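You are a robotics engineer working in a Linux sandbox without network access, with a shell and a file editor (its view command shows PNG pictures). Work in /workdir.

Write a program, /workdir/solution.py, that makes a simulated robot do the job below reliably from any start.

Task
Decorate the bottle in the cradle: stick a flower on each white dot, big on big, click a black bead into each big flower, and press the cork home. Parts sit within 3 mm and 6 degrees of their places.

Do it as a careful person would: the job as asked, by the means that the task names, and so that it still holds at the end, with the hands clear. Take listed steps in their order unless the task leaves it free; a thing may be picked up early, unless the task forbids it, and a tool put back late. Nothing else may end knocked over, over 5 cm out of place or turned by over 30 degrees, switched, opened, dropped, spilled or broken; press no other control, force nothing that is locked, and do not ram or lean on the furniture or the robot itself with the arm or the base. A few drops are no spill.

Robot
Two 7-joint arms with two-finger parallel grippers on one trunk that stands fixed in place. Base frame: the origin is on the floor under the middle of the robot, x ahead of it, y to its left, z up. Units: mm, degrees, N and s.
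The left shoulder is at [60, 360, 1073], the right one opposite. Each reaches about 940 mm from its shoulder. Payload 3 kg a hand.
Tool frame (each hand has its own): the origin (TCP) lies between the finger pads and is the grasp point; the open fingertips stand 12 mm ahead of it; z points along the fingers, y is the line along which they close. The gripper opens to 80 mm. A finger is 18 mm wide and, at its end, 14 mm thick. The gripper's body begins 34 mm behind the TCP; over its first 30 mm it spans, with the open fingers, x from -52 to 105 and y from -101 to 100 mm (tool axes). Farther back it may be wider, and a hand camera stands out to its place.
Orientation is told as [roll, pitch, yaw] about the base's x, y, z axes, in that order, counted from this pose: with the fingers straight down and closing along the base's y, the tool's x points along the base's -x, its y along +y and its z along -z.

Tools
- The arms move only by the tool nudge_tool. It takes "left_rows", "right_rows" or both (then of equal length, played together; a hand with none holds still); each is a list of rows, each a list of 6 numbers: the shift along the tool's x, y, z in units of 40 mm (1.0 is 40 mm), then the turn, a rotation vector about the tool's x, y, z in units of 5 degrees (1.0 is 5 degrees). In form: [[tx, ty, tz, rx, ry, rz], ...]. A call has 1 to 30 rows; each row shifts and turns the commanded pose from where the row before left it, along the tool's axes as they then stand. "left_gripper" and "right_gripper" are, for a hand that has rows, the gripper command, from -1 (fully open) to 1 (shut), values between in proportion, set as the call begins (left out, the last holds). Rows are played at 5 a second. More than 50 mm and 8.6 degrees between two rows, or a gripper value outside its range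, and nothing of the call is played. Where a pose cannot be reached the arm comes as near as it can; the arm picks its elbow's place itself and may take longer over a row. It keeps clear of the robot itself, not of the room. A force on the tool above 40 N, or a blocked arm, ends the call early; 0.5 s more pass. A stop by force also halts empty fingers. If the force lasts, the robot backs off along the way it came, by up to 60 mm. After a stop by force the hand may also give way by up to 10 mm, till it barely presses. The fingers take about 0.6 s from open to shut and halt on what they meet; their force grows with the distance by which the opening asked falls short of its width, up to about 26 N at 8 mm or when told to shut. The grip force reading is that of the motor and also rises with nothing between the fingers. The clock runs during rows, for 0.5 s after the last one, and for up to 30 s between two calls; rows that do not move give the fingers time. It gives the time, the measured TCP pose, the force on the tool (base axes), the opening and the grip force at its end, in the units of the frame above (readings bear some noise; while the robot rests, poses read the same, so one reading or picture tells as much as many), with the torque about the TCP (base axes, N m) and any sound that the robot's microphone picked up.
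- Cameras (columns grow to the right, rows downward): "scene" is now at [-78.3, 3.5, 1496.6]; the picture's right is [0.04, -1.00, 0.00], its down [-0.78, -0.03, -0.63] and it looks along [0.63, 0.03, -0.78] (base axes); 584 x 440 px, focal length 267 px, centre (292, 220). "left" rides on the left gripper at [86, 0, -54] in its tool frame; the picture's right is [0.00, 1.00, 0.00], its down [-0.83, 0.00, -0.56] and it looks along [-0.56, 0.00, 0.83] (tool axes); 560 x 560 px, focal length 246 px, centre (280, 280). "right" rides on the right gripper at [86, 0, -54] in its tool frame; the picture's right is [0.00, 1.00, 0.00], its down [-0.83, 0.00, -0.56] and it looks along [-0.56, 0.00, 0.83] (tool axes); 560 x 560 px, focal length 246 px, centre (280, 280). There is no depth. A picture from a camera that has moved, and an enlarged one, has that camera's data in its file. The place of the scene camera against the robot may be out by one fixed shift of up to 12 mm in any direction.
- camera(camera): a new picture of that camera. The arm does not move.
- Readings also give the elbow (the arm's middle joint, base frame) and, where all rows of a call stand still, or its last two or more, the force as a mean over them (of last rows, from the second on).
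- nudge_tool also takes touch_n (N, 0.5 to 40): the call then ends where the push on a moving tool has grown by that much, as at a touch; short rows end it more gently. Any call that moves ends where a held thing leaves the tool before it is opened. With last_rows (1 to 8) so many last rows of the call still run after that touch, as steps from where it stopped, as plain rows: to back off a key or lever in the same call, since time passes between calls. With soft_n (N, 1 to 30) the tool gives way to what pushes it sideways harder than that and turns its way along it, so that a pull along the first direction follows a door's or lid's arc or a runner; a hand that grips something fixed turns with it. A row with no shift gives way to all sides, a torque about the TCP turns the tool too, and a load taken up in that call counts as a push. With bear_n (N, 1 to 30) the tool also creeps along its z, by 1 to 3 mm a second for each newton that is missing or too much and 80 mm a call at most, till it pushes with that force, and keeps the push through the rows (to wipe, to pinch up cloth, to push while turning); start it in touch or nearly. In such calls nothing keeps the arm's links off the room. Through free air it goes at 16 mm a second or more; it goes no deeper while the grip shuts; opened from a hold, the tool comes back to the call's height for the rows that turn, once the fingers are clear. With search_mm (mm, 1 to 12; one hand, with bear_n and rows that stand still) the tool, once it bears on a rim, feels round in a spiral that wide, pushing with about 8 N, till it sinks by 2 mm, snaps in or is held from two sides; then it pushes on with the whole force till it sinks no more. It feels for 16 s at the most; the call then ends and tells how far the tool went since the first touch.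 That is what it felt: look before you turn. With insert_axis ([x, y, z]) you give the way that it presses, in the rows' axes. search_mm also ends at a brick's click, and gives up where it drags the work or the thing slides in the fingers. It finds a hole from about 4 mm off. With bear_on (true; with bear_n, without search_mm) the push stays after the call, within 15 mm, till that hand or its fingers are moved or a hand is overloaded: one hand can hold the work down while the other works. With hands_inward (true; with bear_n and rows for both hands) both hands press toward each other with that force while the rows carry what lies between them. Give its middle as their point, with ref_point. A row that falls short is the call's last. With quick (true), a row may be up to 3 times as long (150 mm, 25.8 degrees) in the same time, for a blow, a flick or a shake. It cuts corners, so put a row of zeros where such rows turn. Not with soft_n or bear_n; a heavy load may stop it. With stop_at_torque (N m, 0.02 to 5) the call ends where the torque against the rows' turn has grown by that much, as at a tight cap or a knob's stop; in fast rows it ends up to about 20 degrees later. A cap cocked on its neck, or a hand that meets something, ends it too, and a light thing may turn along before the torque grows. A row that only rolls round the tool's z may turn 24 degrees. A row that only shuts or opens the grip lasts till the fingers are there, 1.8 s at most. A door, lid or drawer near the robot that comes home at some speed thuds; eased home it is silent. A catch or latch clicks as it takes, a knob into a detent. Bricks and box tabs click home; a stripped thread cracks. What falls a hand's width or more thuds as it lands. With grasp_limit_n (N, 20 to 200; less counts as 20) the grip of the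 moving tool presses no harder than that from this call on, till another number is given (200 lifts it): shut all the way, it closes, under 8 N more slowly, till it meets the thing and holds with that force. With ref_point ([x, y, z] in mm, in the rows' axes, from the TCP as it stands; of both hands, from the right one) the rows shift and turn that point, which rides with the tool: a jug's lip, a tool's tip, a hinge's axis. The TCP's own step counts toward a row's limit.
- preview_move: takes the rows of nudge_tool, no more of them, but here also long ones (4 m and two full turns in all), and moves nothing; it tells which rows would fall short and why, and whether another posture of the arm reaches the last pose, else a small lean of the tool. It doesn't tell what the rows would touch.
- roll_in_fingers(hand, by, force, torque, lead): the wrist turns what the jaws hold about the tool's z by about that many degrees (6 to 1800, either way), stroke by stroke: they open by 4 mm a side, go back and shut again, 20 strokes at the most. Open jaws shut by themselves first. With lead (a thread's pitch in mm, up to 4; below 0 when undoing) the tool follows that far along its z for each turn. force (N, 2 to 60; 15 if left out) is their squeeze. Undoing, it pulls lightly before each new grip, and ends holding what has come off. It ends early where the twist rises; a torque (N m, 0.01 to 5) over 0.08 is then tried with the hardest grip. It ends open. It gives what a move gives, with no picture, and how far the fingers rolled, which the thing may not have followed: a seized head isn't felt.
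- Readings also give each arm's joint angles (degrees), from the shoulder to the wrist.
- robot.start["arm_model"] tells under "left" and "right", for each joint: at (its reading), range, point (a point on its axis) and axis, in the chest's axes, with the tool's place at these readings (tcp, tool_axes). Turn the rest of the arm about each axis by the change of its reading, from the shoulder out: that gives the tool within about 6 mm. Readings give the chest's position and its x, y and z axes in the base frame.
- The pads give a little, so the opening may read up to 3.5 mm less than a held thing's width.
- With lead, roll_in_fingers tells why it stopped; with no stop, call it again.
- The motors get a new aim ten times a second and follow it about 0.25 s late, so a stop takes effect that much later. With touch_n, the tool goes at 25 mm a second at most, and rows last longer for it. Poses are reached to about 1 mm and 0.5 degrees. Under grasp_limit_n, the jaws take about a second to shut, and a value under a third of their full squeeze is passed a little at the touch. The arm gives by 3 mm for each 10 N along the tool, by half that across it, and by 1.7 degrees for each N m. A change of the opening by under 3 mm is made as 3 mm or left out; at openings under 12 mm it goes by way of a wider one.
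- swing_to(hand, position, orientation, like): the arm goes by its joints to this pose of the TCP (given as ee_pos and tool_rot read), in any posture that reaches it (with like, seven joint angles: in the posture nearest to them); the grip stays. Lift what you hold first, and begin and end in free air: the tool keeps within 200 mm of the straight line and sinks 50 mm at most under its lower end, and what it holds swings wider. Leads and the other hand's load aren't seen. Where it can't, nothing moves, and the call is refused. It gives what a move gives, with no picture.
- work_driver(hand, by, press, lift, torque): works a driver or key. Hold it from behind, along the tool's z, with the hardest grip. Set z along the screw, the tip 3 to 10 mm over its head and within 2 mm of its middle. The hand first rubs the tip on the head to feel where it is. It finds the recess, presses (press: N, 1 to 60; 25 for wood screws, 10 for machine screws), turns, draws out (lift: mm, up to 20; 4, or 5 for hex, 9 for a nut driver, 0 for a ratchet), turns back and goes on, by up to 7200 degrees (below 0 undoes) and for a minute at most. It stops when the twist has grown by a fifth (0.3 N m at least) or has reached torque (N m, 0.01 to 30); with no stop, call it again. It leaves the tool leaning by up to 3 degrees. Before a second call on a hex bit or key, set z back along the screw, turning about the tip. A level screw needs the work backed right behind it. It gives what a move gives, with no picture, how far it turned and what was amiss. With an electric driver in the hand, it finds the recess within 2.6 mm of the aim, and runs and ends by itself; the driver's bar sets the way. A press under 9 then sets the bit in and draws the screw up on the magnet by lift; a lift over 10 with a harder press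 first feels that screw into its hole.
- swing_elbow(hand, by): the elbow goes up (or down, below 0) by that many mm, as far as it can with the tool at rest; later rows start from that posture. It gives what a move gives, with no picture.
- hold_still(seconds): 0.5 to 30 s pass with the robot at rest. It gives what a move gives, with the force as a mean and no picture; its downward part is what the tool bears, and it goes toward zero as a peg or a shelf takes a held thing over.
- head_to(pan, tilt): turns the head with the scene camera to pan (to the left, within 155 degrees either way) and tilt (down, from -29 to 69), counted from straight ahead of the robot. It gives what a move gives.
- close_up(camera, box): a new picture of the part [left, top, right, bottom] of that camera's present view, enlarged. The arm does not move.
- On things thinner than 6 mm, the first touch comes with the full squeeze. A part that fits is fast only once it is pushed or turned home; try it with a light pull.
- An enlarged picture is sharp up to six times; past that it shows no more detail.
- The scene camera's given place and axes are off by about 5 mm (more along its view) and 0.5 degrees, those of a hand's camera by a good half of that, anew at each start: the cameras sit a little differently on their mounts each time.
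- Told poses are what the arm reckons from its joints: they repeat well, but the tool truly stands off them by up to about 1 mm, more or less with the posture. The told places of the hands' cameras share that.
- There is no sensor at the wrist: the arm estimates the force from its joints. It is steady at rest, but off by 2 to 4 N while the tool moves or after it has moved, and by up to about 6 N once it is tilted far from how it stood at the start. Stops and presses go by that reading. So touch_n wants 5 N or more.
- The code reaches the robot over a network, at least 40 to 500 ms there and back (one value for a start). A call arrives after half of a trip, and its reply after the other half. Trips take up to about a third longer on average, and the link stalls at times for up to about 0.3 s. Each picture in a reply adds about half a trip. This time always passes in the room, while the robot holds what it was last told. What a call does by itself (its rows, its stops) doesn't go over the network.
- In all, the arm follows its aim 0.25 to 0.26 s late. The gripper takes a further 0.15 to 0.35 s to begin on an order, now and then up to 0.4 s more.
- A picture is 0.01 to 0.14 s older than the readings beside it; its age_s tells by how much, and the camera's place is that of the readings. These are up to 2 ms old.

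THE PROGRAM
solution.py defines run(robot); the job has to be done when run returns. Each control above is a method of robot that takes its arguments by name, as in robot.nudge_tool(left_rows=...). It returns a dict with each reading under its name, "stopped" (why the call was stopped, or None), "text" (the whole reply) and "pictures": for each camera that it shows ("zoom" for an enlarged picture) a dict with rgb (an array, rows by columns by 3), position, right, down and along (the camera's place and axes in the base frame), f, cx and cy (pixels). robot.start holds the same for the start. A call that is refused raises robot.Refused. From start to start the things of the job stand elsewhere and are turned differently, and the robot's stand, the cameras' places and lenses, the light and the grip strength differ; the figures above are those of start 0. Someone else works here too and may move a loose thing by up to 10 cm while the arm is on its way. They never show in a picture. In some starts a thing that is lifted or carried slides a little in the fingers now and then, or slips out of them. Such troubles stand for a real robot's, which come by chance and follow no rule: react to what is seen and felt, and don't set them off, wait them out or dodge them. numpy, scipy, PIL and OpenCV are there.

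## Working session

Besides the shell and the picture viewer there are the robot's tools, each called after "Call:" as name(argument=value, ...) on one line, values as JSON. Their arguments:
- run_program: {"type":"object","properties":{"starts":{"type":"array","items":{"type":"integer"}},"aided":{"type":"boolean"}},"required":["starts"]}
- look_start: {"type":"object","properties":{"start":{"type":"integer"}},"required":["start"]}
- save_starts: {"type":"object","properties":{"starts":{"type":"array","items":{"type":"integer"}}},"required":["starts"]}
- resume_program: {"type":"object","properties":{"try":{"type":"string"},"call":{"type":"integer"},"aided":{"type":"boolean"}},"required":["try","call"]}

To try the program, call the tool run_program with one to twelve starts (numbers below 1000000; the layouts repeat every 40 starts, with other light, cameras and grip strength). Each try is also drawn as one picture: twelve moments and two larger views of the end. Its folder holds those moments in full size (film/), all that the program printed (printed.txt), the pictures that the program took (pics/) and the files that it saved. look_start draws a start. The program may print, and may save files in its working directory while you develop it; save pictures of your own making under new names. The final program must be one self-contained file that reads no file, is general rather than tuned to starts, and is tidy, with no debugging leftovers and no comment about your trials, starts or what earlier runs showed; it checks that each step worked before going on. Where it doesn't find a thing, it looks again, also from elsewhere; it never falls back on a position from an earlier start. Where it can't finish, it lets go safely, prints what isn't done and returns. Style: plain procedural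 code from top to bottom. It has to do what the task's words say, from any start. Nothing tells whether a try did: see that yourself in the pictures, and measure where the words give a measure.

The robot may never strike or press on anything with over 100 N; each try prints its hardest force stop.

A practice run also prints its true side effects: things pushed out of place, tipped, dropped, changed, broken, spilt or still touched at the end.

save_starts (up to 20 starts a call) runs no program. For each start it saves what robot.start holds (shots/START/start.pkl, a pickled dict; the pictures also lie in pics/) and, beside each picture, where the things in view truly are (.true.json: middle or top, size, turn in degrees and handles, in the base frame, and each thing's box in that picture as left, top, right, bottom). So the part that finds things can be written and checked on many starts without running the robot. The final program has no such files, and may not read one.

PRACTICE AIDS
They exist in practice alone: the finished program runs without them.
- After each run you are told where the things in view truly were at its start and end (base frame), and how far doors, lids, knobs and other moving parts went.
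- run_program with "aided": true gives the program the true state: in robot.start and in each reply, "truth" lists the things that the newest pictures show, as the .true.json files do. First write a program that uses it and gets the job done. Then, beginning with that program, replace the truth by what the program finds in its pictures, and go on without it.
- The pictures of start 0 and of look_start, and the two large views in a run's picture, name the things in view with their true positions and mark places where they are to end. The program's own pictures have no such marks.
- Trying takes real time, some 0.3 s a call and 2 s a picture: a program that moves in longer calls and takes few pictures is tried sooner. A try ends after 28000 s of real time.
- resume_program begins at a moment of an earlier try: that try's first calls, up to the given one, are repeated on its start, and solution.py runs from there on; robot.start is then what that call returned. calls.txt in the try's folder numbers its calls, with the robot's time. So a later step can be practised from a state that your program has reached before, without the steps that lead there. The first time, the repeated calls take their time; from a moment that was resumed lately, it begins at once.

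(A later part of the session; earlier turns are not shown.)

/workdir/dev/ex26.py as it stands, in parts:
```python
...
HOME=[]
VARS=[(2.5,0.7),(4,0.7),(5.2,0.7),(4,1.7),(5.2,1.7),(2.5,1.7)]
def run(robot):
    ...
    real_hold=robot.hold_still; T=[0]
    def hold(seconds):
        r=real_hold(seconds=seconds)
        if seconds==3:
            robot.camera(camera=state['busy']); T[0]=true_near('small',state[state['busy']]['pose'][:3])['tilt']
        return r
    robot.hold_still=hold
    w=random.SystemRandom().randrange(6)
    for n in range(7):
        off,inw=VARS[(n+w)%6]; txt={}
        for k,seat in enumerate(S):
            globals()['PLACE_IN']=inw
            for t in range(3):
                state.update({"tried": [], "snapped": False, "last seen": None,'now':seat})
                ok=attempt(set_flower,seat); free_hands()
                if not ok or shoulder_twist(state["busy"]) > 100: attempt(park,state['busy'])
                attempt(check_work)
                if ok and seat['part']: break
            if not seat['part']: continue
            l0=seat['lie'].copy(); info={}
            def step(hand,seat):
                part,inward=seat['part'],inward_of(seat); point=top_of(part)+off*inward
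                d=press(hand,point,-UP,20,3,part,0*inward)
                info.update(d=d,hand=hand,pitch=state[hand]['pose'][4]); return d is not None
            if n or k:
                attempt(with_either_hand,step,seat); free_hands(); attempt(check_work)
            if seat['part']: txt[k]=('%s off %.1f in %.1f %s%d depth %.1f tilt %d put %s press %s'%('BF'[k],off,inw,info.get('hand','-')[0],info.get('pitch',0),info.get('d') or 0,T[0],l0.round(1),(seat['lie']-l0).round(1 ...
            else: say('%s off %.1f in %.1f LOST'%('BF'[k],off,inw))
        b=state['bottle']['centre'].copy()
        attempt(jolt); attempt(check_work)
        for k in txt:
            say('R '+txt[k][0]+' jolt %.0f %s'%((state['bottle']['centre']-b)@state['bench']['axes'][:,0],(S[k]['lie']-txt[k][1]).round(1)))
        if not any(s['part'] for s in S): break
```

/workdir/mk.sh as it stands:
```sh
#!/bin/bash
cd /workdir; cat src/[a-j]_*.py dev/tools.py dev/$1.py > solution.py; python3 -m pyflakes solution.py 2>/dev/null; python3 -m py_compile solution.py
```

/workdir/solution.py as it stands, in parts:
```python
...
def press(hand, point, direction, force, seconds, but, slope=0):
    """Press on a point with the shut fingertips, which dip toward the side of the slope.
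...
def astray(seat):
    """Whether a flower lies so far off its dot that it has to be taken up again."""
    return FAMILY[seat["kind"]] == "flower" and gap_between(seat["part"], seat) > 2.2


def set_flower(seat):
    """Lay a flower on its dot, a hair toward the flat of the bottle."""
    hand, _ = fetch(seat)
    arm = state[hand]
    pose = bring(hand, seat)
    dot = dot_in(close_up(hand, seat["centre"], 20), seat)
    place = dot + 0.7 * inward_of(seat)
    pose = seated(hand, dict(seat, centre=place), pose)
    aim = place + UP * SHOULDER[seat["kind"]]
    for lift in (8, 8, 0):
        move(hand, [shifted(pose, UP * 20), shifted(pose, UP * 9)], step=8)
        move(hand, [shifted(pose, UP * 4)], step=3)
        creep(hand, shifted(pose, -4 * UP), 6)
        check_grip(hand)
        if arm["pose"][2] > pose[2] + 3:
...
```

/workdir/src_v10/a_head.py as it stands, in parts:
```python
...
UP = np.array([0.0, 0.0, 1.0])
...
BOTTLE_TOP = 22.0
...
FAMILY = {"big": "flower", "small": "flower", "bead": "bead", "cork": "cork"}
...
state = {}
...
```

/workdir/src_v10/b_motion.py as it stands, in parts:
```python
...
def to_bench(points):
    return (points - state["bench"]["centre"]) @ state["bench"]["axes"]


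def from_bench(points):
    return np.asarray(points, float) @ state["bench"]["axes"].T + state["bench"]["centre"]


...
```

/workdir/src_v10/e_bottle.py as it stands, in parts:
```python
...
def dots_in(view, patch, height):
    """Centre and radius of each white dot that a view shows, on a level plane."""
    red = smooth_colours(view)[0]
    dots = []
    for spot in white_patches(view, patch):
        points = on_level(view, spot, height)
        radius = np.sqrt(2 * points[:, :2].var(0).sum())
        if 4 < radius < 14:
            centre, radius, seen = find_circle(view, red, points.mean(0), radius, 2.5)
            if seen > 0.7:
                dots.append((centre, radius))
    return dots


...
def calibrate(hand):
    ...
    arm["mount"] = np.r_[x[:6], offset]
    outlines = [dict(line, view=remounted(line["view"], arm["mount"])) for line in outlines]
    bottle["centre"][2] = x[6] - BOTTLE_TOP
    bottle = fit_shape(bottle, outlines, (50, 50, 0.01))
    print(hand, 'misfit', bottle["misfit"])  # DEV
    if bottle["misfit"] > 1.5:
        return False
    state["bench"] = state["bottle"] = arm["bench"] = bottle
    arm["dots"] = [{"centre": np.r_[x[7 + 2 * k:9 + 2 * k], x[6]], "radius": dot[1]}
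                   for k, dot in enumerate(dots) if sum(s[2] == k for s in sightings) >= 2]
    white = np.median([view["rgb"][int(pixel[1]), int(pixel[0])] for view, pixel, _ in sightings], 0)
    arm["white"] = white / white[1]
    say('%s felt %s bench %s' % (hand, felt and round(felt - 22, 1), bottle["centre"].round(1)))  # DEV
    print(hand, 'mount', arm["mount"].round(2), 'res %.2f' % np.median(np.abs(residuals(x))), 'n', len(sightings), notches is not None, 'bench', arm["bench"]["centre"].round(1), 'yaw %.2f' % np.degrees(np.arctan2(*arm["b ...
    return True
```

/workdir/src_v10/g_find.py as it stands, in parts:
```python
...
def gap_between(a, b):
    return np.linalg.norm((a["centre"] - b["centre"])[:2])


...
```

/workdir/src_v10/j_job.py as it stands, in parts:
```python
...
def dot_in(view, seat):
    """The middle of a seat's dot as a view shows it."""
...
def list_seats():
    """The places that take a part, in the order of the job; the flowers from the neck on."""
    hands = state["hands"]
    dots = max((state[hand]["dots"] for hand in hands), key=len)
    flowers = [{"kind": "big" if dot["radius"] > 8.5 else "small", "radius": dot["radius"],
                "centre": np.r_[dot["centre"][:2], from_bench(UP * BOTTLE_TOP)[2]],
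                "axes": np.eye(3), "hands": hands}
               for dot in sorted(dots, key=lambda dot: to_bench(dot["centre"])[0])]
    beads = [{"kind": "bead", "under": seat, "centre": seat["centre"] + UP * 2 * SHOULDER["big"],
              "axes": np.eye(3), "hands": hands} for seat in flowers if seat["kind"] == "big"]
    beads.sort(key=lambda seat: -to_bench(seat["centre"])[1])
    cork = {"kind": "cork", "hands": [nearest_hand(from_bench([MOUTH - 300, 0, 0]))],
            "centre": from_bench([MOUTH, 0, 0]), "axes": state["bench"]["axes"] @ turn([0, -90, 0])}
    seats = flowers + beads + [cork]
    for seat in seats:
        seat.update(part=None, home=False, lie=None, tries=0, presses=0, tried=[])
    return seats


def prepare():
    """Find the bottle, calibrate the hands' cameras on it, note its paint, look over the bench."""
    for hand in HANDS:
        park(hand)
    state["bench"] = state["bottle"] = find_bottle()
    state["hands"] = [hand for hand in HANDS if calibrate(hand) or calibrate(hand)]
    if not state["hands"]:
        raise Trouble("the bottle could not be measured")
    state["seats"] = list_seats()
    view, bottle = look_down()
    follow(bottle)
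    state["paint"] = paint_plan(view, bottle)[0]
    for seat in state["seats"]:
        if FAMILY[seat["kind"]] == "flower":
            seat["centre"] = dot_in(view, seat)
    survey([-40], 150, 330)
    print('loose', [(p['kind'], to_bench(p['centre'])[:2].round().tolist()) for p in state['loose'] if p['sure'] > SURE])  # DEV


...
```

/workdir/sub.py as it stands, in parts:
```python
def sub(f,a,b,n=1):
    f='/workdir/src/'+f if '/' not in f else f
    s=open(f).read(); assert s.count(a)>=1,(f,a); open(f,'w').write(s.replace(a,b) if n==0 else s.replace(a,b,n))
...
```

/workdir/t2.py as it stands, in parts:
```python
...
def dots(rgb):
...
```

```bash
cd /workdir; PYTHONPATH=/workdir python3 - <<'E'
from sub import sub
sub('src/j_job.py','''    dots = max((state[hand]["dots"] for hand in hands), key=len)
''','''    dots = []
    for dot in [dot for hand in hands for dot in state[hand]["dots"]]:
        if all(gap_between(dot, other) > 15 for other in dots):
            dots.append(dot)
''')
sub('src/j_job.py','''        if FAMILY[seat["kind"]] == "flower":
            seat["centre"] = dot_in(view, seat)
''','''        if FAMILY[seat["kind"]] == "flower":
            with suppress(Trouble):
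                seat["centre"] = dot_in(view, seat)
''')
E
grep -n "def gap_between" -A4 src/*.py; cat src/b_motion.py
```

```text
src/g_find.py:58:def gap_between(a, b):
src/g_find.py-59-    return np.linalg.norm((a["centre"] - b["centre"])[:2])
src/g_find.py-60-
src/g_find.py-61-
src/g_find.py-62-def alike(a, b, within):
# ---------------------------------------------------------------- geometry

def unit(vector):
    return vector / np.linalg.norm(vector, axis=-1, keepdims=True)


def turn(rotation_vector):
    """Rotation matrix of a rotation vector in degrees."""
    return Rotation.from_rotvec(rotation_vector, degrees=True).as_matrix()


def angle_between(a, b):
    return np.degrees(np.arccos(np.clip(unit(a) @ unit(b), -1, 1)))


def cheapest(costs, count):
    """The places of the lowest costs, leaving out the infinite ones."""
    return [k for k in np.argsort(costs)[:count] if np.isfinite(costs[k])]


def axes_of(poses):
    """Tool axes, as columns, of one pose or of a list of poses."""
    angles = np.asarray(poses, float)[..., 3:]
    return Rotation.from_euler("xyz", angles, degrees=True).as_matrix() @ FINGERS_DOWN


def angles_of(axes):
    """Roll, pitch and yaw of tool axes."""
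    turned = axes @ FINGERS_DOWN
    return np.degrees(np.stack([np.arctan2(turned[..., 2, 1], turned[..., 2, 2]),
                                -np.arcsin(turned[..., 2, 0].clip(-1, 1)),
                                np.arctan2(turned[..., 1, 0], turned[..., 0, 0])], -1))


def pose_with(point, in_tool, roll, pitch, yaw):
    """The pose with these angles that brings a point of the tool frame to a point in the room."""
    pose = np.array([0, 0, 0, roll, pitch, yaw], float)
    pose[:3] = point - axes_of(pose) @ in_tool
    return pose


def shifted(pose, shift):
    return np.asarray(pose, float) + np.r_[shift, 0, 0, 0]


def to_bench(points):
    return (points - state["bench"]["centre"]) @ state["bench"]["axes"]


def from_bench(points):
    return np.asarray(points, float) @ state["bench"]["axes"].T + state["bench"]["centre"]


def path_through(poses, step, swing):
    """Poses along straight legs, at most `step` mm and `swing` degrees apart."""
    path = [np.asarray(poses[0], float)]
    for goal in poses[1:]:
        leg = goal - path[-1]
        count = np.ceil(max(np.linalg.norm(leg[:3]) / step, np.linalg.norm(leg[3:]) / swing))
        path += list(np.linspace(path[-1], goal, int(count) + 1)[1:])


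# ---------------------------------------------------------------- reach and clearance

def arm_chain(hand, joints):
    """Joint points, joint axes, TCP and tool axes for rows of joint angles."""
    start = state["robot"].start
    model = start["arm_model"][hand]
    axes = np.tile(np.array(start["chest axes"]).T, (len(joints), 1, 1))
    origin = np.tile(start["chest position"], (len(joints), 1))
    points, lines = [], []
    for k, (point, axis) in enumerate(zip(model["point"], model["axis"])):
        points.append(axes @ point + origin)
        lines.append(axes @ axis)
        axes = axes @ turn(np.outer(joints[:, k] - model["at"][k], axis))
        origin = points[-1] - axes @ point
    tool_axes = Rotation.from_matrix(np.array(model["tool_axes"]).T).as_matrix()
    return np.stack(points, 1), np.stack(lines, 1), axes @ model["tcp"] + origin, axes @ tool_axes


def strain(hand, poses):
    """How awkward each pose is for the arm: near 0 when easy, infinite when out of reach."""
    start = state["robot"].start
    model = start["arm_model"][hand]
    low, high = np.array(model["range"]).T
    low[3] = 38
    middle, half = (low + high) / 2, (high - low) / 2
    first = np.r_[start[hand + "_ee_pos"], start[hand + "_tool_rot"]]
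    joints = np.tile(model["at"], (len(poses), 1))
    for share in np.r_[np.linspace(0.05, 1, 20), np.ones(12)]:
        aim = first + share * (poses - first)
        points, lines, tcp, axes = arm_chain(hand, joints)
        twist = Rotation.from_matrix(axes_of(aim) @ axes.transpose(0, 2, 1)).as_rotvec()
        error = np.c_[(aim[:, :3] - tcp) / 300, twist]
        slopes = np.concatenate([np.cross(lines, tcp[:, None] - points) / 300, lines], 2)
        inverse = slopes @ np.linalg.inv(slopes.transpose(0, 2, 1) @ slopes + 1e-3 * np.eye(6))
        relax = -0.25 * ((joints - middle) / half) ** 9
        error_left = error - np.einsum("njk,nj->nk", slopes, relax)
        change = np.degrees(relax + np.einsum("njk,nk->nj", inverse, error_left))
        joints = np.clip(joints + np.clip(change, -25, 25), low, high)
    slack = np.minimum(joints - low, high - joints).min(1)
    wrist = to_bench(points[:, 4])[:, None]
    fine = (np.abs(error).max(1) < 0.01) & (slack > 6) & (gap_to(wrist, FIXTURES)[:, 0] > 70)
    return np.where(fine, 12 / slack.clip(1), np.inf)


def block(xs, ys, zs, radius):
    """Balls (x, y, z, radius) on a grid."""
    return np.stack(np.meshgrid(xs, ys, zs, [radius]), -1).reshape(-1, 4)


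def fingertips(opening):
    """The ends of the fingers as balls without a radius, in the tool frame."""
    across = np.outer([-1, 1], opening / 2 + np.linspace(0, FINGER_THICKNESS, 3)).ravel()
    return block(np.linspace(-1, 1, 5) * PAD_HALF_WIDTH, across, [FINGERTIP, 4, -4], 0)


def hand_balls(opening):
    """The hand as balls in the tool frame."""
    roots = np.outer([-1, 1], opening / 2 + np.array([8, 21])).ravel()
    across = np.linspace(-96, 96, 17)
    return np.vstack([
        fingertips(opening),
        block([-6, 6], roots, [-20, -29], 8),
        block([-13, 0, 13], across, [-41], 11),
        block([-22, 22], across, [-56, -74, -92], 14),
        block([-47, -35], [-14, 0, 14], [-53, -69, -85], 13),
        block([95], [0], [-68], 26),
        block([50, 70], [0], [-80], 19),
        block([0], [0], [-135, -175, -215], 60),
        block([50], [50], [-135], 38)])


def gap_beside(points, column):
    """Level distance from points of the bench frame to a column, below 0 within it."""
    u0, u1, v0, v1, beyond, _ = column
    u = np.maximum(u0 - points[..., 0], points[..., 0] - u1)
    v = np.maximum(v0 - points[..., 1], points[..., 1] - v1)
    return np.hypot(u.clip(0), v.clip(0)) + np.maximum(u, v).clip(max=0) - beyond


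def gap_to(points, columns):
    """Distance from points of the bench frame to the nearest column, below 0 inside one."""
    nearest = np.full(points.shape[:-1], np.inf)
    for column in columns:
        beside, above = gap_beside(points, column), points[..., 2] - column[5]
        gap = np.hypot(beside.clip(0), above.clip(0)) + np.maximum(beside, above).clip(max=0)
        nearest = np.minimum(nearest, gap)
    return nearest


def ground_under(points, columns, margin=0):
    """The highest top of the columns that lie under points of the bench frame."""
    return np.max([np.where(gap_beside(points, column) <= margin, column[5], -np.inf)
                   for column in columns], 0)


def screened(points, eye):
    """Which points the bottle, its cradle or the board hide from an eye."""
    sights = unit(eye - points)[..., None, :] * np.array([3, 7, 12, 18, 25, 33, 45, 60])[:, None]
    return gap_to(to_bench(points[..., None, :] + sights), GROUND[1:]).min(-1) < -1.2


def carried(poses, points):
    """Points of the tool frame in the room, for each pose."""
    poses = np.asarray(poses)
    return points @ np.swapaxes(axes_of(poses), -1, -2) + poses[..., None, :3]


def clearance(poses, opening, columns):
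    """The least gap between the hand and the columns, for each pose."""
    balls = hand_balls(opening)
    return (gap_to(to_bench(carried(poses, balls[:, :3])), columns) - balls[:, 3]).min(1)


def fitted():
    """The parts that are in their seats."""
    return [seat["part"] for seat in state["seats"] if seat["part"]]


def obstacles(but=None):
    """The fixtures and a round column for every known part, but for the one named.

    A part that was only sighted, not measured, gets a margin.
    """
    columns = list(FIXTURES)
    for part in state["loose"] + fitted():
        if part is not but and part["sure"] > SURE:
            points, margin = to_bench(points_of(part)), 0 if "match" in part else 8
            u, v, _ = (points.min(0) + points.max(0)) / 2
            radius = np.hypot(*(points[:, :2] - [u, v]).T).max()
            columns.append([u, u, v, v, radius + margin, points[:, 2].max() + 2 * margin])
    return columns


# ---------------------------------------------------------------- moving

def note(reply, hand=None, yaw_near=0.0):
    """Keep the readings of a reply."""
    for side in HANDS:
        arm = state[side]
        pose = np.r_[reply[side + "_ee_pos"], reply[side + "_tool_rot"]]
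        near = yaw_near if side == hand else arm["pose"][5]
        pose[5] += 360 * round((near - pose[5]) / 360)
        arm["pose"] = pose
        arm["joints"] = np.array(reply[side + "_joint angles"])
        arm["opening"] = reply[side + "_opening"]
        arm["force"] = np.array(reply[side + "_wrist_force"])
    sounds = str(reply.get("heard"))
    if "snap" in sounds or "pop" in sounds:
        state["snapped"] = sounds.rfind("snap") > sounds.rfind("pop")


def rows_along(path):
    axes = axes_of(path)
    shifts = np.einsum("nji,nj->ni", axes[:-1], np.diff(path[:, :3], axis=0))
    turns = Rotation.from_matrix(axes[:-1].transpose(0, 2, 1) @ axes[1:]).as_rotvec(degrees=True)
    return np.c_[shifts / 40, turns / 5].tolist()


def play(hand, rows, yaw_near=None, opening=None, **options):
    """One call of nudge_tool. Tells why it stopped early, or None."""
    if opening is not None:
        options[hand + "_gripper"] = float(np.clip(1 - opening / 40, -1, 1))
    reply = state["robot"].nudge_tool(**{hand + "_rows": rows}, **options)
    note(reply, hand, state[hand]["pose"][5] if yaw_near is None else yaw_near)
    heard(reply)  # DEV
    return reply["stopped"]


def go(hand, poses, step=40, **options):
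    """Move through the poses along straight legs. Tells why it stopped early, or None."""
    path = path_through([state[hand]["pose"]] + list(poses), step, 8)
    for first in range(0, len(path) - 1, 28):
        piece = path[first:first + 29]
        piece[0] = state[hand]["pose"] if first == 0 else piece[0]
        rest = [STILL] * 2 if first + 29 >= len(path) else []
        stopped = play(hand, rows_along(piece) + rest, piece[:, 5].mean(), **options)
        if stopped:
            return stopped
    return None


def set_opening(hand, opening):
    play(hand, [STILL] * 4, opening=opening)


def in_reach(hand, poses):
    """Ask the robot whether it can follow these legs from where it stands."""
    path = path_through([state[hand]["pose"]] + list(poses), 150, 25)
    if len(path) > 31:
        path = path_through([state[hand]["pose"]] + list(poses), 400, 60)
    try:
        reply = state["robot"].preview_move(**{hand + "_rows": rows_along(path)})
    except state["robot"].Refused:
        return False
    WHY.append(' '.join(reply["text"].split())[:260])  # DEV
    return "every row is in reach" in reply["text"]


def route(hand, goal, opening, drawn_in):
    """Legs to a pose, as low over the obstacles as is safe, or None.

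    With `drawn_in`, the hand does its turning upright and so many mm nearer to its shoulder,
    where it turns freely; a hand that holds a part stays well within the board for that.
    """
    start, columns = state[hand]["pose"], obstacles()
    ends = clearance(np.array([start, goal]), opening, columns).min()
    for level in (-100, 20, 55, 80, 110, 150, 210, 280):
        legs = [shifted(pose, UP * max(0, from_bench(UP * level)[2] - pose[2]))
                for pose in (start, goal)]
        if drawn_in is not None:
            places = [pose[:3] + drawn_in * unit((SHOULDERS[hand] - pose[:3]) * [1, 1, 0])
                      for pose in legs]
            if state[hand]["held"]:
                places = from_bench(np.maximum(to_bench(np.array(places)), [-230, -90, -99]))
            legs[1:1] = [np.r_[place, 0, 0, pose[5]] for place, pose in zip(places, legs)]
        if clearance(path_through(legs, 12, 6), opening, columns).min() > 14:
            whole = path_through([start] + legs + [goal], 12, 6)
            if clearance(whole, opening, columns).min() > min(ends, 3) - 1:
                return legs + [goal]
    return None


def move(hand, poses, **options):
    """Move through the poses, where nothing should stop the hand."""
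    stopped = go(hand, poses, **options)
    if stopped:
        raise Trouble(f"the {hand} arm was stopped: {stopped}")


def travel(hand, goal, opening=None, then=()):
    """Go to a pose over the obstacles, if it and the poses after it can be reached."""
    arm = state[hand]
    for drawn_in in (None, 0, 90, 200, -100):
        legs = route(hand, goal, max(arm["opening"], opening or 0), drawn_in)
        WHY[:] = ['no route']  # DEV
        if legs and in_reach(hand, legs + list(then)):
            move(hand, legs, step=20 if arm["held"] else 40, opening=opening)
            if np.abs(goal - arm["pose"]).max() > 1.5:
                move(hand, [goal])
            if np.abs(goal - arm["pose"]).max() >= 3: print('    x missed', (goal - arm["pose"]).round(1))  # DEV
            return np.abs(goal - arm["pose"]).max() < 3
        print('    x', hand, drawn_in, arm["pose"].round().astype(int), goal.round().astype(int), arm["joints"].round().astype(int), WHY[-1])  # DEV
    return False


def effort(hand, poses):
    """A cost for the way from where the hand stands to each pose."""
    change = poses - state[hand]["pose"]
    return np.linalg.norm(change[:, :3], axis=1) / 600 + np.linalg.norm(change[:, 3:], axis=1) / 200


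def shoulder_twist(hand):
    """How far the arm has drifted toward a posture with its shoulder turned backward."""
    return np.abs(state[hand]["joints"][[0, 2]]).max()


def park(hand):
    """Take the hand up and back to its own side, out of the other one's way, and unwind the arm."""
    robot, arm, goal = state["robot"], state[hand], np.array(PARKED[hand], float)

    def away():
        return np.abs(goal - arm["pose"]).max() > 10

    for _ in range(3):
        if away():
            raised = shifted(arm["pose"], UP * np.clip(980 - arm["pose"][2], 0, 120))
            inward = np.r_[450, raised[1], max(raised[2], 1050), 0, 0, raised[5] / 2]
            ways = [[raised, inward, goal], [raised, goal], [inward, goal], [goal]]
            go(hand, next((way for way in ways if in_reach(hand, way)), ways[0]))
            print('   parked', hand, arm["joints"].round().astype(int))  # DEV
    if arm["pose"][2] > 1050 and (away() or shoulder_twist(hand) > 35):
        with suppress(robot.Refused):
            (say if away() or shoulder_twist(hand) > 90 else print)('swing %s %s away %s' % (hand, arm["joints"].round().astype(int), away()))  # DEV
            note(robot.swing_to(hand=hand, position=PARKED[hand][:3], orientation=PARKED[hand][3:],
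                                like=list(robot.start[hand + "_joint angles"])), hand)
            print('   swung', hand, arm["joints"].round().astype(int), arm["pose"].round())  # DEV
    if away():
        raise Trouble(f"the {hand} arm did not get out of the way")


def other_hand(hand):
    return HANDS[1 - HANDS.index(hand)]


def follow(bottle):
    """Carry the seats and the parts in them along to where the bottle now lies."""
    old, state["bottle"] = state["bottle"], bottle
    change = bottle["axes"] @ old["axes"].T
    for thing in state["seats"] + fitted():
        thing["centre"] = bottle["centre"] + change @ (thing["centre"] - old["centre"])
        thing["axes"] = change @ thing["axes"]


def make_room_for(hand):
    """Park the other hand, and go by this one's own measure of the bench."""
    park(other_hand(hand))
    state["busy"] = hand
    own = state[hand].get("bench", state["bench"])
    shift = own["centre"] - state["bench"]["centre"]
    follow(dict(state["bottle"], centre=state["bottle"]["centre"] + shift))
    state["bench"] = own
```

```bash
cd /workdir; cat fitend.py | head -30; python3 fitend.py <<'E'
59 -135 455 111 544 53 504 32 545 9 590 -13 580 23 558 -30
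60 -135 492 74 582 -29 581 15 540 -5 595 -65 619 -14 626 -51
61 -135 457 110 547 7 505 31 546 52 592 -14 582 23 560 -31
62 -135 491 145 538 67 581 43 579 89 626 21 617 58 595 6
63 180 550 149 573 46 542 13 528 60 524 -21 557 -33 577 -1
65 -135 526 40 576 -38 617 -62 614 -18 650 -48 629 -100 661 -84
66 -135 563 5 653 -98 611 -75 652 -53 666 -135 697 -119 687 -83
67 -180 700 105 679 15 693 -30 723 1 674 -65 727 -46 708 -78
79 180 802 5 825 -98 780 -84 793 -130 828 -145 776 -165 811 -177
E
```

```text
import sys,numpy as np
from scipy.optimize import least_squares
D=np.array([(-14.3,-21.6),(31.8,-7.5),(-0.3,23.3),(66.6,-25.7),(46.6,27.3),(79.1,8.4)])
# line: start corkyaw corkx corky then 6 flower x y
for line in sys.stdin:
    a=[float(x) for x in line.split()]; yaw=a[1]-180-90; c=np.array(a[2:4]); F=np.array(a[4:]).reshape(-1,2)
    def rel(x):
        t=np.radians(x[2]); R=np.array([[np.cos(t),-np.sin(t)],[np.sin(t),np.cos(t)]])
        P=(F-x[:2])@R+[-104.2,0]; k=np.linalg.norm(P[:,None]-D,axis=2).argmin(1); return P-D[k],k
    r=least_squares(lambda x:np.r_[rel(x)[0].ravel()/0.9,(x[:2]-c)/0.3,(x[2]-yaw)/0.3],[*c,yaw])
    o,k=rel(r.x); print(int(a[0]),'max %.1f'%np.linalg.norm(o,axis=1).max(),np.linalg.norm(o,axis=1).round(1),sorted(k.tolist())==list(range(6)) and set(k[:3])=={0,1,2})
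59 max 1.8 [0.9 1.  0.5 0.4 0.6 1.8] True
60 max 1.6 [1.  1.6 0.3 1.2 1.4 1.1] True
61 max 1.8 [1.1 0.2 0.8 0.3 1.1 1.8] True
62 max 2.0 [1.3 0.9 2.  0.5 0.4 1.6] True
63 max 1.3 [0.7 0.3 0.5 0.5 1.3 0.6] True
65 max 2.2 [2.2 0.5 1.9 1.7 1.1 0.2] True
66 max 1.3 [0.9 0.8 0.6 1.3 0.9 1.3] True
67 max 1.1 [0.7 1.1 0.3 0.7 0.4 0.3] True
79 max 1.4 [0.6 0.5 1.3 1.  0.4 1.4] True
```

```bash
cd /workdir; PYTHONPATH=/workdir python3 - <<'E'
from sub import sub
sub('src/e_bottle.py','''{"centre": np.r_[x[7 + 2 * k:9 + 2 * k], x[6]], "radius": dot[1]}''','''{"centre": to_bench(np.r_[x[7 + 2 * k:9 + 2 * k], x[6]]), "radius": dot[1]}''')
sub('src/j_job.py','''                "centre": np.r_[dot["centre"][:2], from_bench(UP * BOTTLE_TOP)[2]],
                "axes": np.eye(3), "hands": hands}
               for dot in sorted(dots, key=lambda dot: to_bench(dot["centre"])[0])]''','''                "centre": from_bench(dot["centre"]), "axes": np.eye(3), "hands": hands}
               for dot in sorted(dots, key=lambda dot: dot["centre"][0])]''')
E
grep -n '"dots"' -A2 src/*.py; grep "^R " runs/055_*/out.txt | cut -c10-200
```

```text
src/e_bottle.py:209:    arm["dots"] = [{"centre": to_bench(np.r_[x[7 + 2 * k:9 + 2 * k], x[6]]), "radius": dot[1]}
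src/e_bottle.py-210-                   for k, dot in enumerate(dots) if sum(s[2] == k for s in sightings) >= 2]
src/e_bottle.py-211-    white = np.median([view["rgb"][int(pixel[1]), int(pixel[0])] for view, pixel, _ in sightings], 0)
--
src/j_job.py:296:    for dot in [dot for hand in hands for dot in state[hand]["dots"]]:
src/j_job.py-297-        if all(gap_between(dot, other) > 15 for other in dots):
src/j_job.py-298-            dots.append(dot)
start111/out.txt:R B off 4.0 in 1.7 -0 depth 0.0 tilt 0 put [-0.1 -1.7] press [0. 0.] jolt -4 [ 0.9 -0.1]
start111/out.txt:R F off 4.0 in 1.7 l30 depth 0.1 tilt 0 put [0.5 1.4] press [-0.1  0.1] jolt -4 [ 0.2 -0.2]
start111/out.txt:R B off 5.2 in 1.7 l39 depth 1.0 tilt 1 put [ 0.6 -1.8] press [ 0.3 -0.6] jolt 5 [-0.   0.1]
start111/out.txt:R F off 5.2 in 1.7 r29 depth 0.1 tilt 0 put [0.2 1.5] press [ 0.  -0.1] jolt 5 [-0.3  0.3]
start111/out.txt:R B off 2.5 in 1.7 l40 depth 0.3 tilt 0 put [ 0.7 -1.4] press [-0.   0.2] jolt -5 [0.7 0. ]
start111/out.txt:R F off 2.5 in 1.7 r30 depth 0.0 tilt 0 put [1.1 1.9] press [ 0.1 -0.1] jolt -5 [ 0. -0.]
start111/out.txt:R B off 2.5 in 0.7 l39 depth 0.8 tilt 0 put [ 0.3 -0.9] press [ 0.1 -1.4] jolt 3 [-0.4  0.1]
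start111/out.txt:R F off 2.5 in 0.7 r30 depth -0.1 tilt 0 put [0.5 1.3] press [ 0.2 -0.1] jolt 3 [-0.2  0.1]
start111/out.txt:R B off 4.0 in 0.7 l40 depth 1.0 tilt 1 put [-0.2 -0.8] press [-0.4 -1.2] jolt -5 [ 1.  -0.2]
start111/out.txt:R F off 4.0 in 0.7 l29 depth 0.3 tilt 0 put [0.4 0.9] press [ 0.1 -0.1] jolt -5 [0.1 0. ]
start111/out.txt:R B off 5.2 in 0.7 l40 depth 0.9 tilt 1 put [ 0.3 -0.8] press [ 0.4 -1.5] jolt 5 [-0.8  0.1]
start111/out.txt:R F off 5.2 in 0.7 r29 depth 0.1 tilt 0 put [1.2 0.6] press [0. 0.] jolt 5 [-0.3  0.1]
start111/out.txt:R B off 4.0 in 1.7 l40 depth 0.1 tilt 0 put [ 0.6 -1.9] press [-0.6 -0.5] jolt -5 [0.1 0. ]
start111/out.txt:R F off 4.0 in 1.7 l30 depth 0.1 tilt 0 put [0.6 1.5] press [ 0.1 -0.1] jolt -5 [ 0.1 -0.1]
start151/out.txt:R B off 2.5 in 0.7 -0 depth 0.0 tilt 0 put [-0.  -0.3] press [0. 0.] jolt -4 [0.9 0.1]
start151/out.txt:R F off 2.5 in 0.7 r30 depth -0.0 tilt 0 put [0.3 1. ] press [ 0.1 -0.7] jolt -4 [ 0.9 -0.1]
start151/out.txt:R B off 4.0 in 0.7 l39 depth 0.8 tilt 1 put [0.3 0.1] press [ 0.1 -0.4] jolt 2 [-0.5 -0. ]
start151/out.txt:R F off 4.0 in 0.7 r30 depth -0.1 tilt 0 put [ 1.3 -0.8] press [ 0.  -1.1] jolt 2 [-1.2  0.2]
start151/out.txt:R B off 5.2 in 0.7 l40 depth 0.9 tilt 1 put [ 0.3 -0.1] press [ 0.6 -0.5] jolt -3 [1.1 0.1]
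start151/out.txt:R F off 5.2 in 0.7 r30 depth -0.1 tilt 0 put [ 1.9 -1.2] press [ 0.3 -0.6] jolt -3 [0.9 0. ]
start151/out.txt:R B off 4.0 in 1.7 l40 depth 0.1 tilt 0 put [ 0.4 -1.7] press [-0.1 -0.8] jolt 3 [-0.1  0.1]
start151/out.txt:R F off 4.0 in 1.7 r30 depth -0.1 tilt 0 put [1.8 0.3] press [-1.2 -0.7] jolt 3 [-0.7  0.2]
start151/out.txt:R B off 5.2 in 1.7 l40 depth 0.6 tilt 0 put [ 0.1 -0.6] press [ 0.1 -1.5] jolt -8 [ 1.4 -0. ]
start151/out.txt:R F off 5.2 in 1.7 r30 depth -0.5 tilt 0 put [0.9 1.2] press [0. 0.] jolt -8 [-0.1  0. ]
start151/out.txt:R B off 2.5 in 1.7 l40 depth 0.6 tilt 1 put [ 0.  -1.4] press [-0.5  0.5] jolt 2 [-0.5  0.2]
start151/out.txt:R F off 2.5 in 1.7 r30 depth 0.4 tilt 0 put [ 1.7 -0.6] press [-0.7 -0.4] jolt 2 [-0.8  0.2]
start151/out.txt:R B off 2.5 in 0.7 l40 depth 1.0 tilt 0 put [-0.  -0.1] press [-0.8 -0.2] jolt 1 [-0.3 -0. ]
start151/out.txt:R F off 2.5 in 0.7 r30 depth 0.7 tilt 0 put [ 1.1 -0.5] press [ 0.9 -0.6] jolt 1 [-0.7  0.1]
start31/out.txt:R B off 5.2 in 1.7 -0 depth 0.0 tilt 0 put [ 0.4 -2.2] press [0. 0.] jolt -4 [ 0.5 -0.1]
start31/out.txt:R F off 5.2 in 1.7 l29 depth 0.6 tilt 1 put [0.2 1.2] press [ 0.2 -0.7] jolt -4 [ 0.9 -0.2]
start31/out.txt:R B off 2.5 in 1.7 l40 depth 0.6 tilt 0 put [ 0.4 -1.4] press [ 0.7 -1. ] jolt 3 [-0.8  0. ]
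start31/out.txt:R F off 2.5 in 1.7 r30 depth -0.3 tilt 0 put [1.8 1.5] press [-0.1 -0. ] jolt 3 [-0.5  0.1]
start31/out.txt:R B off 2.5 in 0.7 l39 depth 0.8 tilt 0 put [-0.  -0.6] press [-0.6  0.4] jolt -4 [ 0.9 -0. ]
start31/out.txt:R F off 2.5 in 0.7 r29 depth 0.5 tilt 1 put [1.  0.6] press [ 0.2 -0.6] jolt -4 [ 0.9 -0.1]
start31/out.txt:R B off 4.0 in 0.7 l40 depth 0.7 tilt 1 put [-0.3 -0.3] press [-0.6 -0.1] jolt 4 [-0.9  0.1]
start31/out.txt:R F off 4.0 in 0.7 r29 depth 0.3 tilt 0 put [-0.2 -0.1] press [-0.2 -0.4] jolt 4 [-1.2  0.2]
start31/out.txt:R B off 5.2 in 0.7 l39 depth 0.7 tilt 1 put [ 0.3 -0.4] press [ 0.1 -1.2] jolt -4 [0.8 0. ]
start31/out.txt:R F off 5.2 in 0.7 r30 depth -0.3 tilt 0 put [-0.2 -0.6] press [0.3 0.5] jolt -4 [ 0.8 -0.1]
start31/out.txt:R B off 4.0 in 1.7 l40 depth 0.8 tilt 1 put [ 0.3 -0.5] press [-0.8 -0.8] jolt 4 [-0.8  0.1]
start31/out.txt:R F off 4.0 in 1.7 r30 depth 0.6 tilt 1 put [ 0.9 -0.4] press [1.6 0.4] jolt 4 [-1.3  0.3]
start31/out.txt:R B off 5.2 in 1.7 l40 depth 0.7 tilt 1 put [ 0.4 -1.2] press [-0.4 -0.2] jolt -3 [1.2 0.2]
start31/out.txt:R F off 5.2 in 1.7 r30 depth -0.0 tilt 0 put [1.4 0.4] press [-0.2 -1.1] jolt -3 [0.9 0. ]
start71/out.txt:R B off 2.5 in 0.7 -0 depth 0.0 tilt 0 put [0.3 0.4] press [0. 0.] jolt -3 [0.7 0. ]
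start71/out.txt:R F off 2.5 in 0.7 l30 depth 0.2 tilt 0 put [-0.6  0.6] press [-0.3 -0.6] jolt -3 [ 0.9 -0.1]
start71/out.txt:R B off 4.0 in 0.7 l39 depth 1.1 tilt 1 put [-0.1 -0.7] press [-0.1  0.8] jolt 1 [-0.5  0.2]
start71/out.txt:R F off 4.0 in 0.7 r29 depth -0.1 tilt 0 put [ 0.7 -1.3] press [-0.4  0.8] jolt 1 [-0.4 -0.5]
start71/out.txt:R B off 5.2 in 0.7 l40 depth 0.8 tilt 1 put [-0.3 -0.4] press [0.3 0.8] jolt -6 [2.  0.3]
start71/out.txt:R F off 5.2 in 0.7 r30 depth -0.0 tilt 0 put [ 0.4 -0.4] press [-0.5  0.1] jolt -6 [ 1.2 -0.6]
start71/out.txt:R B off 4.0 in 1.7 l40 depth 0.8 tilt 0 put [-0.3 -1.3] press [-1.4  0.3] jolt 5 [-1.4  0. ]
start71/out.txt:R F off 4.0 in 1.7 r30 depth -0.2 tilt 0 put [0.2 0.3] press [-0.6  0.7] jolt 5 [-0.3  0.2]
start71/out.txt:R B off 5.2 in 1.7 l39 depth 0.6 tilt 0 put [ 0.6 -1.1] press [-0.8 -0.6] jolt -3 [0.8 0. ]
start71/out.txt:R F off 5.2 in 1.7 r29 depth -0.0 tilt 1 put [0.2 0.8] press [0.4 0.3] jolt -3 [ 0.  -0.2]
start71/out.txt:R B off 2.5 in 1.7 l39 depth 0.1 tilt 1 put [ 0.6 -1.3] press [-0.3 -0.4] jolt 2 [-0.   0.1]
start71/out.txt:R F off 2.5 in 1.7 r30 depth 0.5 tilt 1 put [ 1.8 -0.2] press [-0.2 -0.8] jolt 2 [-0.8  0.1]
start71/out.txt:R B off 2.5 in 0.7 l40 depth 0.8 tilt 2 put [0.2 0.1] press [1.1 0.6] jolt -6 [1.6 0.1]
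start71/out.txt:R F off 2.5 in 0.7 r30 depth 0.6 tilt 1 put [ 0.5 -0.7] press [ 0.1 -0.5] jolt -6 [1.  0.1]
```

```bash
cd /workdir; python3 - <<'E'
s=open('dev/ex26.py').read()
s=s.replace("VARS=[(2.5,0.7),(4,0.7),(5.2,0.7),(4,1.7),(5.2,1.7),(2.5,1.7)]","VARS=[(4,28,3),(4,12,3.01),(4,34,3),(4,20,15),(2.5,34,3),(4,9,12)]")
s=s.replace("if seconds==3:","if seconds>=3:")
s=s.replace("for n in range(7):\n        off,inw=VARS[(n+w)%6]","for n in range(6):\n        off,F,secs=VARS[(n+w)%6]; inw=1.2")
s=s.replace("press(hand,point,-UP,20,3,part,0*inward)","press(hand,point,-UP,F,secs,part,0*inward)")
s=s.replace("if n or k:","if True:")
s=s.replace("txt[k]=('%s off %.1f in %.1f %s%d","txt[k]=('%s off %.1f %s %s%d").replace("%('BF'[k],off,inw,info.get('hand'","%('BF'[k],off,'%dN %ds'%(F,secs),info.get('hand'")
open('dev/ex28.py','w').write(s)
E
./mk.sh ex28; sed -i 's/place = dot + 0.7 \* inward_of(seat)/place = dot + PLACE_IN * inward_of(seat)/; s/gap_between(seat\["part"\], seat) > 2.2/gap_between(seat["part"], seat) > 3.2/' solution.py; grep -n "PLACE_IN\|> 3.2" solution.py
```

```text
1694:    return FAMILY[seat["kind"]] == "flower" and gap_between(seat["part"], seat) > 3.2
1703:    place = dot + PLACE_IN * inward_of(seat)
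2167:            globals()['PLACE_IN']=inw
```

Call:
run_program(starts=[31,71,151], aided=true)

```text
start 31: the program ran to its end; ended at 1253 s after 831 calls; force stops 1, the hardest at 40 N; side effects: none; picture: runs/058_start31/film.png
truly, at the start (base frame, mm): big resin flower middle [749.0, -48.0, 773.0], turned 169.0 degrees; big resin flower middle [837.0, -316.0, 764.0], turned -56.0 degrees; big resin flower middle [695.0, -259.0, 771.0], turned 81.0 degrees; small resin flower middle [848.0, -88.0, 774.0], turned 148.0 degrees; small resin flower middle [706.0, 115.0, 773.0], turned -33.0 degrees; small resin flower middle [685.0, 41.0, 764.0], turned 177.0 degrees; centre bead middle [686.0, 188.0, 766.0], turned 73.0 degrees; centre bead middle [767.0, 44.0, 775.0], turned 123.0 degrees; centre bead middle [793.0, 337.0, 766.0], turned 85.0 degrees; bottle cork middle [854.0, 276.0, 785.0], turned -180.0 degrees; stem-painted bottle middle [850.0, 57.0, 791.0], turned 0.0 degrees; flower project board middle [820.0, 30.0, 776.0], turned -90.0 degrees
truly, at the end (base frame, mm): big resin flower middle [749.0, -40.0, 773.0], turned 169.0 degrees; big resin flower middle [689.0, -253.0, 769.0], turned 96.0 degrees; small resin flower middle [876.0, 19.0, 817.0], turned 164.0 degrees; small resin flower middle [824.0, -3.0, 817.0], turned -54.0 degrees; centre bead middle [686.0, 188.0, 766.0], turned 73.0 degrees; centre bead middle [768.0, 49.0, 775.0], turned -59.0 degrees; centre bead middle [794.0, 352.0, 766.0], turned 83.0 degrees; bottle cork middle [853.0, 284.0, 785.0], turned -179.0 degrees; stem-painted bottle middle [851.0, 66.0, 791.0], turned 0.0 degrees; flower project board middle [819.0, 39.0, 776.0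], turned -90.0 degrees; money plant middle [1061.0, -156.0, 842.0], turned -90.0 degrees; plant jar middle [1046.0, -143.0, 804.0], turned -90.0 degrees; test card middle [1020.0, 260.0, 760.0], turned -85.0 degrees; banding wheel plate middle [1170.0, 60.0, 809.0], turned to -0.0 degrees (shut 0.0, open 180.0); banding wheel middle [1170.0, 60.0, 777.0], turned -90.0 degrees; colour chart middle [1166.0, -119.0, 763.0], turned -90.0 degrees
truly, parts that move: banding wheel plate turns from 0 (shut) to 180 (open) degrees: -0 at the start, -0 to -0 on the way, -0 at the end; fan vanes turns from 0 (shut) to 180 (open) degrees: 0 at the start, 0 to 0 on the way, 0 at the end; paint case lid turns from 0 (shut) to 180 (open) degrees: 180 at the start, 180 to 180 on the way, 180 at the end; fan speed dial turns from 0 (shut) to 120 (open) degrees: 0 at the start, 0 to 0 on the way, 0 at the end

start 71: the program ran to its end; ended at 1431 s after 838 calls; force stops 1, the hardest at 40 N; side effects: none; picture: runs/058_start71/film.png
truly, at the start (base frame, mm): big resin flower middle [749.0, -48.0, 773.0], turned 169.0 degrees; big resin flower middle [837.0, -316.0, 764.0], turned -56.0 degrees; big resin flower middle [695.0, -259.0, 771.0], turned 81.0 degrees; small resin flower middle [848.0, -88.0, 774.0], turned 148.0 degrees; small resin flower middle [706.0, 115.0, 773.0], turned -33.0 degrees; small resin flower middle [685.0, 41.0, 764.0], turned 177.0 degrees; centre bead middle [686.0, 188.0, 766.0], turned 73.0 degrees; centre bead middle [767.0, 44.0, 775.0], turned 123.0 degrees; centre bead middle [793.0, 337.0, 766.0], turned 85.0 degrees; bottle cork middle [854.0, 276.0, 785.0], turned -180.0 degrees; stem-painted bottle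 middle [850.0, 57.0, 791.0], turned 0.0 degrees; flower project board middle [820.0, 30.0, 776.0], turned -90.0 degrees
truly, at the end (base frame, mm): big resin flower middle [750.0, -41.0, 773.0], turned 169.0 degrees; small resin flower middle [877.0, 19.0, 817.0], turned 62.0 degrees; small resin flower middle [706.0, 122.0, 773.0], turned -32.0 degrees; small resin flower middle [824.0, -3.0, 817.0], turned -60.0 degrees; centre bead middle [686.0, 188.0, 766.0], turned 73.0 degrees; centre bead middle [769.0, 49.0, 775.0], turned -60.0 degrees; centre bead middle [794.0, 364.0, 766.0], turned -95.0 degrees; bottle cork middle [854.0, 284.0, 785.0], turned -179.0 degrees; stem-painted bottle middle [850.0, 66.0, 791.0], turned 0.0 degrees; flower project board middle [821.0, 39.0, 776.0], turned -90.0 degrees; money plant middle [1061.0, -156.0, 842.0], turned -90.0 degrees; plant jar middle [1046.0, -143.0, 804.0], turned -90.0 degrees; test card middle [1020.0, 260.0, 760.0], turned -85.0 degrees; banding wheel plate middle [1170.0, 60.0, 809.0], turned to -0.0 degrees (shut 0.0, open 180.0); banding wheel middle [1170.0, 60.0, 777.0], turned -90.0 degrees; colour chart middle [1166.0, -119.0, 763.0], turned -90.0 degrees
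truly, parts that move: banding wheel plate turns from 0 (shut) to 180 (open) degrees: -0 at the start, -0 to -0 on the way, -0 at the end; fan vanes turns from 0 (shut) to 180 (open) degrees: 0 at the start, 0 to 0 on the way, 0 at the end; paint case lid turns from 0 (shut) to 180 (open) degrees: 180 at the start, 180 to 180 on the way, 180 at the end

start 151: the program ran to its end; ended at 1259 s after 827 calls; force stops 0; side effects: none; picture: runs/058_start151/film.png
truly, at the start (base frame, mm): big resin flower middle [749.0, -48.0, 773.0], turned 169.0 degrees; big resin flower middle [837.0, -316.0, 764.0], turned -56.0 degrees; big resin flower middle [695.0, -259.0, 771.0], turned 81.0 degrees; small resin flower middle [848.0, -88.0, 774.0], turned 148.0 degrees; small resin flower middle [706.0, 115.0, 773.0], turned -33.0 degrees; small resin flower middle [685.0, 41.0, 764.0], turned 177.0 degrees; centre bead middle [686.0, 188.0, 766.0], turned 73.0 degrees; centre bead middle [767.0, 44.0, 775.0], turned 123.0 degrees; centre bead middle [793.0, 337.0, 766.0], turned 85.0 degrees; bottle cork middle [854.0, 276.0, 785.0], turned -180.0 degrees
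truly, at the end (base frame, mm): big resin flower middle [749.0, -47.0, 773.0], turned 169.0 degrees; big resin flower middle [837.0, -316.0, 764.0], turned -56.0 degrees; big resin flower middle [690.0, -258.0, 769.0], turned 87.0 degrees; small resin flower middle [877.0, 11.0, 817.0], turned 167.0 degrees; small resin flower middle [706.0, 116.0, 773.0], turned -33.0 degrees; small resin flower middle [824.0, -9.0, 817.0], turned 149.0 degrees; centre bead middle [686.0, 188.0, 766.0], turned 73.0 degrees; centre bead middle [766.0, 45.0, 775.0], turned 122.0 degrees; bottle cork middle [854.0, 277.0, 785.0], turned -179.0 degrees; stem-painted bottle middle [850.0, 58.0, 791.0], turned 0.0 degrees; flower project board middle [820.0, 31.0, 776.0], turned -90.0 degrees; test card middle [1020.0, 260.0, 760.0], turned -85.0 degrees; money plant middle [1061.0, -156.0, 842.0], turned -90.0 degrees; plant jar middle [1046.0, -143.0, 804.0], turned -90.0 degrees; banding wheel plate middle [1170.0, 60.0, 809.0], turned to -0.0 degrees (shut 0.0, open 180.0); banding wheel middle [1170.0, 60.0, 777.0], turned -90.0 degrees
truly, parts that move: banding wheel plate turns from 0 (shut) to 180 (open) degrees: -0 at the start, -0 to -0 on the way, -0 at the end; fan vanes turns from 0 (shut) to 180 (open) degrees: 0 at the start, 0 to 0 on the way, 0 at the end; paint case lid turns from 0 (shut) to 180 (open) degrees: 180 at the start, 180 to 180 on the way, 180 at the end
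```

```bash
cd /workdir; grep "^R \|LOST\|^!" runs/058_*/out.txt | cut -c10-200
```

```text
start151/out.txt:! set_flower: the flower did not get down to its dot
start151/out.txt:R B off 4.0 12N 3s r39 depth 0.3 tilt 0 put [-0.  -0.9] press [0.1 0.2] jolt -3 [ 0.6 -0.2]
start151/out.txt:R F off 4.0 12N 3s l30 depth -0.2 tilt 0 put [0.2 1.2] press [-0.1  0.4] jolt -3 [ 0.1 -0.1]
start151/out.txt:R B off 4.0 34N 3s l39 depth 0.7 tilt 0 put [ 0.8 -0.6] press [0.3 0.8] jolt 2 [-0.7  0.1]
start151/out.txt:R F off 4.0 34N 3s r30 depth 0.7 tilt 1 put [1.5 0.1] press [ 0.6 -0.5] jolt 2 [-0.7  0.1]
start151/out.txt:R B off 4.0 20N 15s l40 depth 0.6 tilt 0 put [ 0.2 -1.2] press [ 0.4 -0.5] jolt -7 [ 1.5 -0. ]
start151/out.txt:R F off 4.0 20N 15s r29 depth 0.4 tilt 0 put [ 1.4 -0.9] press [0.7 0.8] jolt -7 [1.5 0.1]
start151/out.txt:R B off 2.5 34N 3s l40 depth 0.2 tilt 0 put [ 1. -1.] press [ 0.1 -0.5] jolt 2 [-0.2  0.1]
start151/out.txt:R F off 2.5 34N 3s r30 depth 0.9 tilt 1 put [0.3 0.2] press [-0.4  0.2] jolt 2 [-0.3  0.2]
start151/out.txt:R B off 4.0 9N 12s l40 depth -0.2 tilt 0 put [ 0.3 -0.8] press [-0.  -0.6] jolt 0 [-0.1  0.1]
start151/out.txt:R F off 4.0 9N 12s r30 depth 0.1 tilt 0 put [0.4 0. ] press [-0.4 -1. ] jolt 0 [-0.4  0.2]
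start151/out.txt:R B off 4.0 28N 3s l39 depth 1.2 tilt 1 put [ 0.6 -1.2] press [1.2 0.7] jolt 2 [-0.5  0.1]
start151/out.txt:R F off 4.0 28N 3s r30 depth 0.5 tilt 1 put [ 1.1 -0.3] press [ 0.  -0.9] jolt 2 [-0.6  0.1]
start31/out.txt:! set_flower: the flower did not get down to its dot
start31/out.txt:R B off 4.0 28N 3s r40 depth 0.6 tilt 1 put [-0.2 -0.6] press [0.1 0.3] jolt -2 [0.5 0. ]
start31/out.txt:R F off 4.0 28N 3s l29 depth -0.2 tilt 0 put [0.5 1.7] press [-0.   0.1] jolt -2 [ 0.1 -0.1]
start31/out.txt:R B off 4.0 12N 3s l39 depth -0.3 tilt 0 put [-0. -1.] press [ 0.1 -0.5] jolt -2 [0.1 0. ]
start31/out.txt:R F off 4.0 12N 3s r30 depth -0.2 tilt 1 put [ 0.6 -0.7] press [ 0.5 -0.8] jolt -2 [ 0.8 -0.1]
start31/out.txt:R B off 4.0 34N 3s l39 depth 0.2 tilt 0 put [ 1.1 -1.4] press [-0.  -0.1] jolt 3 [-0.2  0.1]
start31/out.txt:R F off 4.0 34N 3s r30 depth -0.2 tilt 0 put [0.6 1.4] press [ 0.1 -0.2] jolt 3 [-0.3  0.2]
start31/out.txt:R B off 4.0 20N 15s l40 depth 0.1 tilt 0 put [ 0.3 -1.7] press [-0. -0.] jolt -6 [0.1 0.1]
start31/out.txt:R F off 4.0 20N 15s r29 depth 0.5 tilt 0 put [0.1 1.1] press [ 0.5 -0.5] jolt -6 [ 1.  -0.1]
start31/out.txt:R B off 2.5 34N 3s l40 depth 1.1 tilt 0 put [-0.  -0.8] press [-0.5  2.2] jolt 4 [-0.8 -0.1]
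start31/out.txt:R F off 2.5 34N 3s r30 depth 0.9 tilt 1 put [ 0.7 -0.2] press [-1.1  0.3] jolt 4 [-1.1  0.1]
start31/out.txt:R B off 4.0 9N 12s l40 depth -0.1 tilt 0 put [ 0.4 -1.9] press [ 0. -0.] jolt -5 [0.1 0.1]
start31/out.txt:R F off 4.0 9N 12s r30 depth 0.0 tilt 0 put [ 1.8 -0.8] press [-1.  -0.5] jolt -5 [1.2 0. ]
start71/out.txt:R B off 2.5 34N 3s r39 depth 0.2 tilt 0 put [-0.  -0.7] press [-1.   0.9] jolt -2 [0.4 0.1]
start71/out.txt:R F off 2.5 34N 3s l29 depth -0.0 tilt 0 put [0.1 1.7] press [0. 0.] jolt -2 [ 0.2 -0.1]
start71/out.txt:R B off 4.0 9N 12s l40 depth 0.2 tilt 1 put [ 0.2 -0. ] press [0.2 0. ] jolt -2 [0.7 0.1]
start71/out.txt:R F off 4.0 9N 12s r30 depth 0.1 tilt 0 put [1.1 1.3] press [ 0.4 -1.3] jolt -2 [1. 0.]
start71/out.txt:! set_flower: the flower did not get down to its dot
start71/out.txt:R B off 4.0 28N 3s l40 depth 0.8 tilt 1 put [ 0.9 -1. ] press [-0.1  1.1] jolt 3 [-0.6  0. ]
start71/out.txt:R F off 4.0 28N 3s r30 depth 0.7 tilt 0 put [ 1.7 -1.4] press [-0.5 -0. ] jolt 3 [-1.  -0.4]
start71/out.txt:R B off 4.0 12N 3s l39 depth -0.4 tilt 0 put [ 0.8 -1.5] press [ 0.  -0.3] jolt -6 [1.5 0.2]
start71/out.txt:R F off 4.0 12N 3s r30 depth -0.4 tilt 0 put [0.7 1.5] press [ 0.  -0.1] jolt -6 [ 0. -0.]
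start71/out.txt:R B off 4.0 34N 3s l39 depth 1.1 tilt 0 put [ 0.3 -1.3] press [-0.3  2.7] jolt 5 [-1.4  0.2]
start71/out.txt:R F off 4.0 34N 3s r30 depth 1.0 tilt 2 put [ 1.2 -0.4] press [-2.9 -0.2] jolt 5 [-1.1 -0.2]
start71/out.txt:R B off 4.0 20N 15s l40 depth 0.5 tilt 1 put [-0.  -0.5] press [-1.  -0.3] jolt -7 [ 1.5 -0. ]
start71/out.txt:R F off 4.0 20N 15s r30 depth 0.5 tilt 1 put [0.6 0.4] press [ 0.5 -1.4] jolt -7 [ 1.7 -0.1]
```

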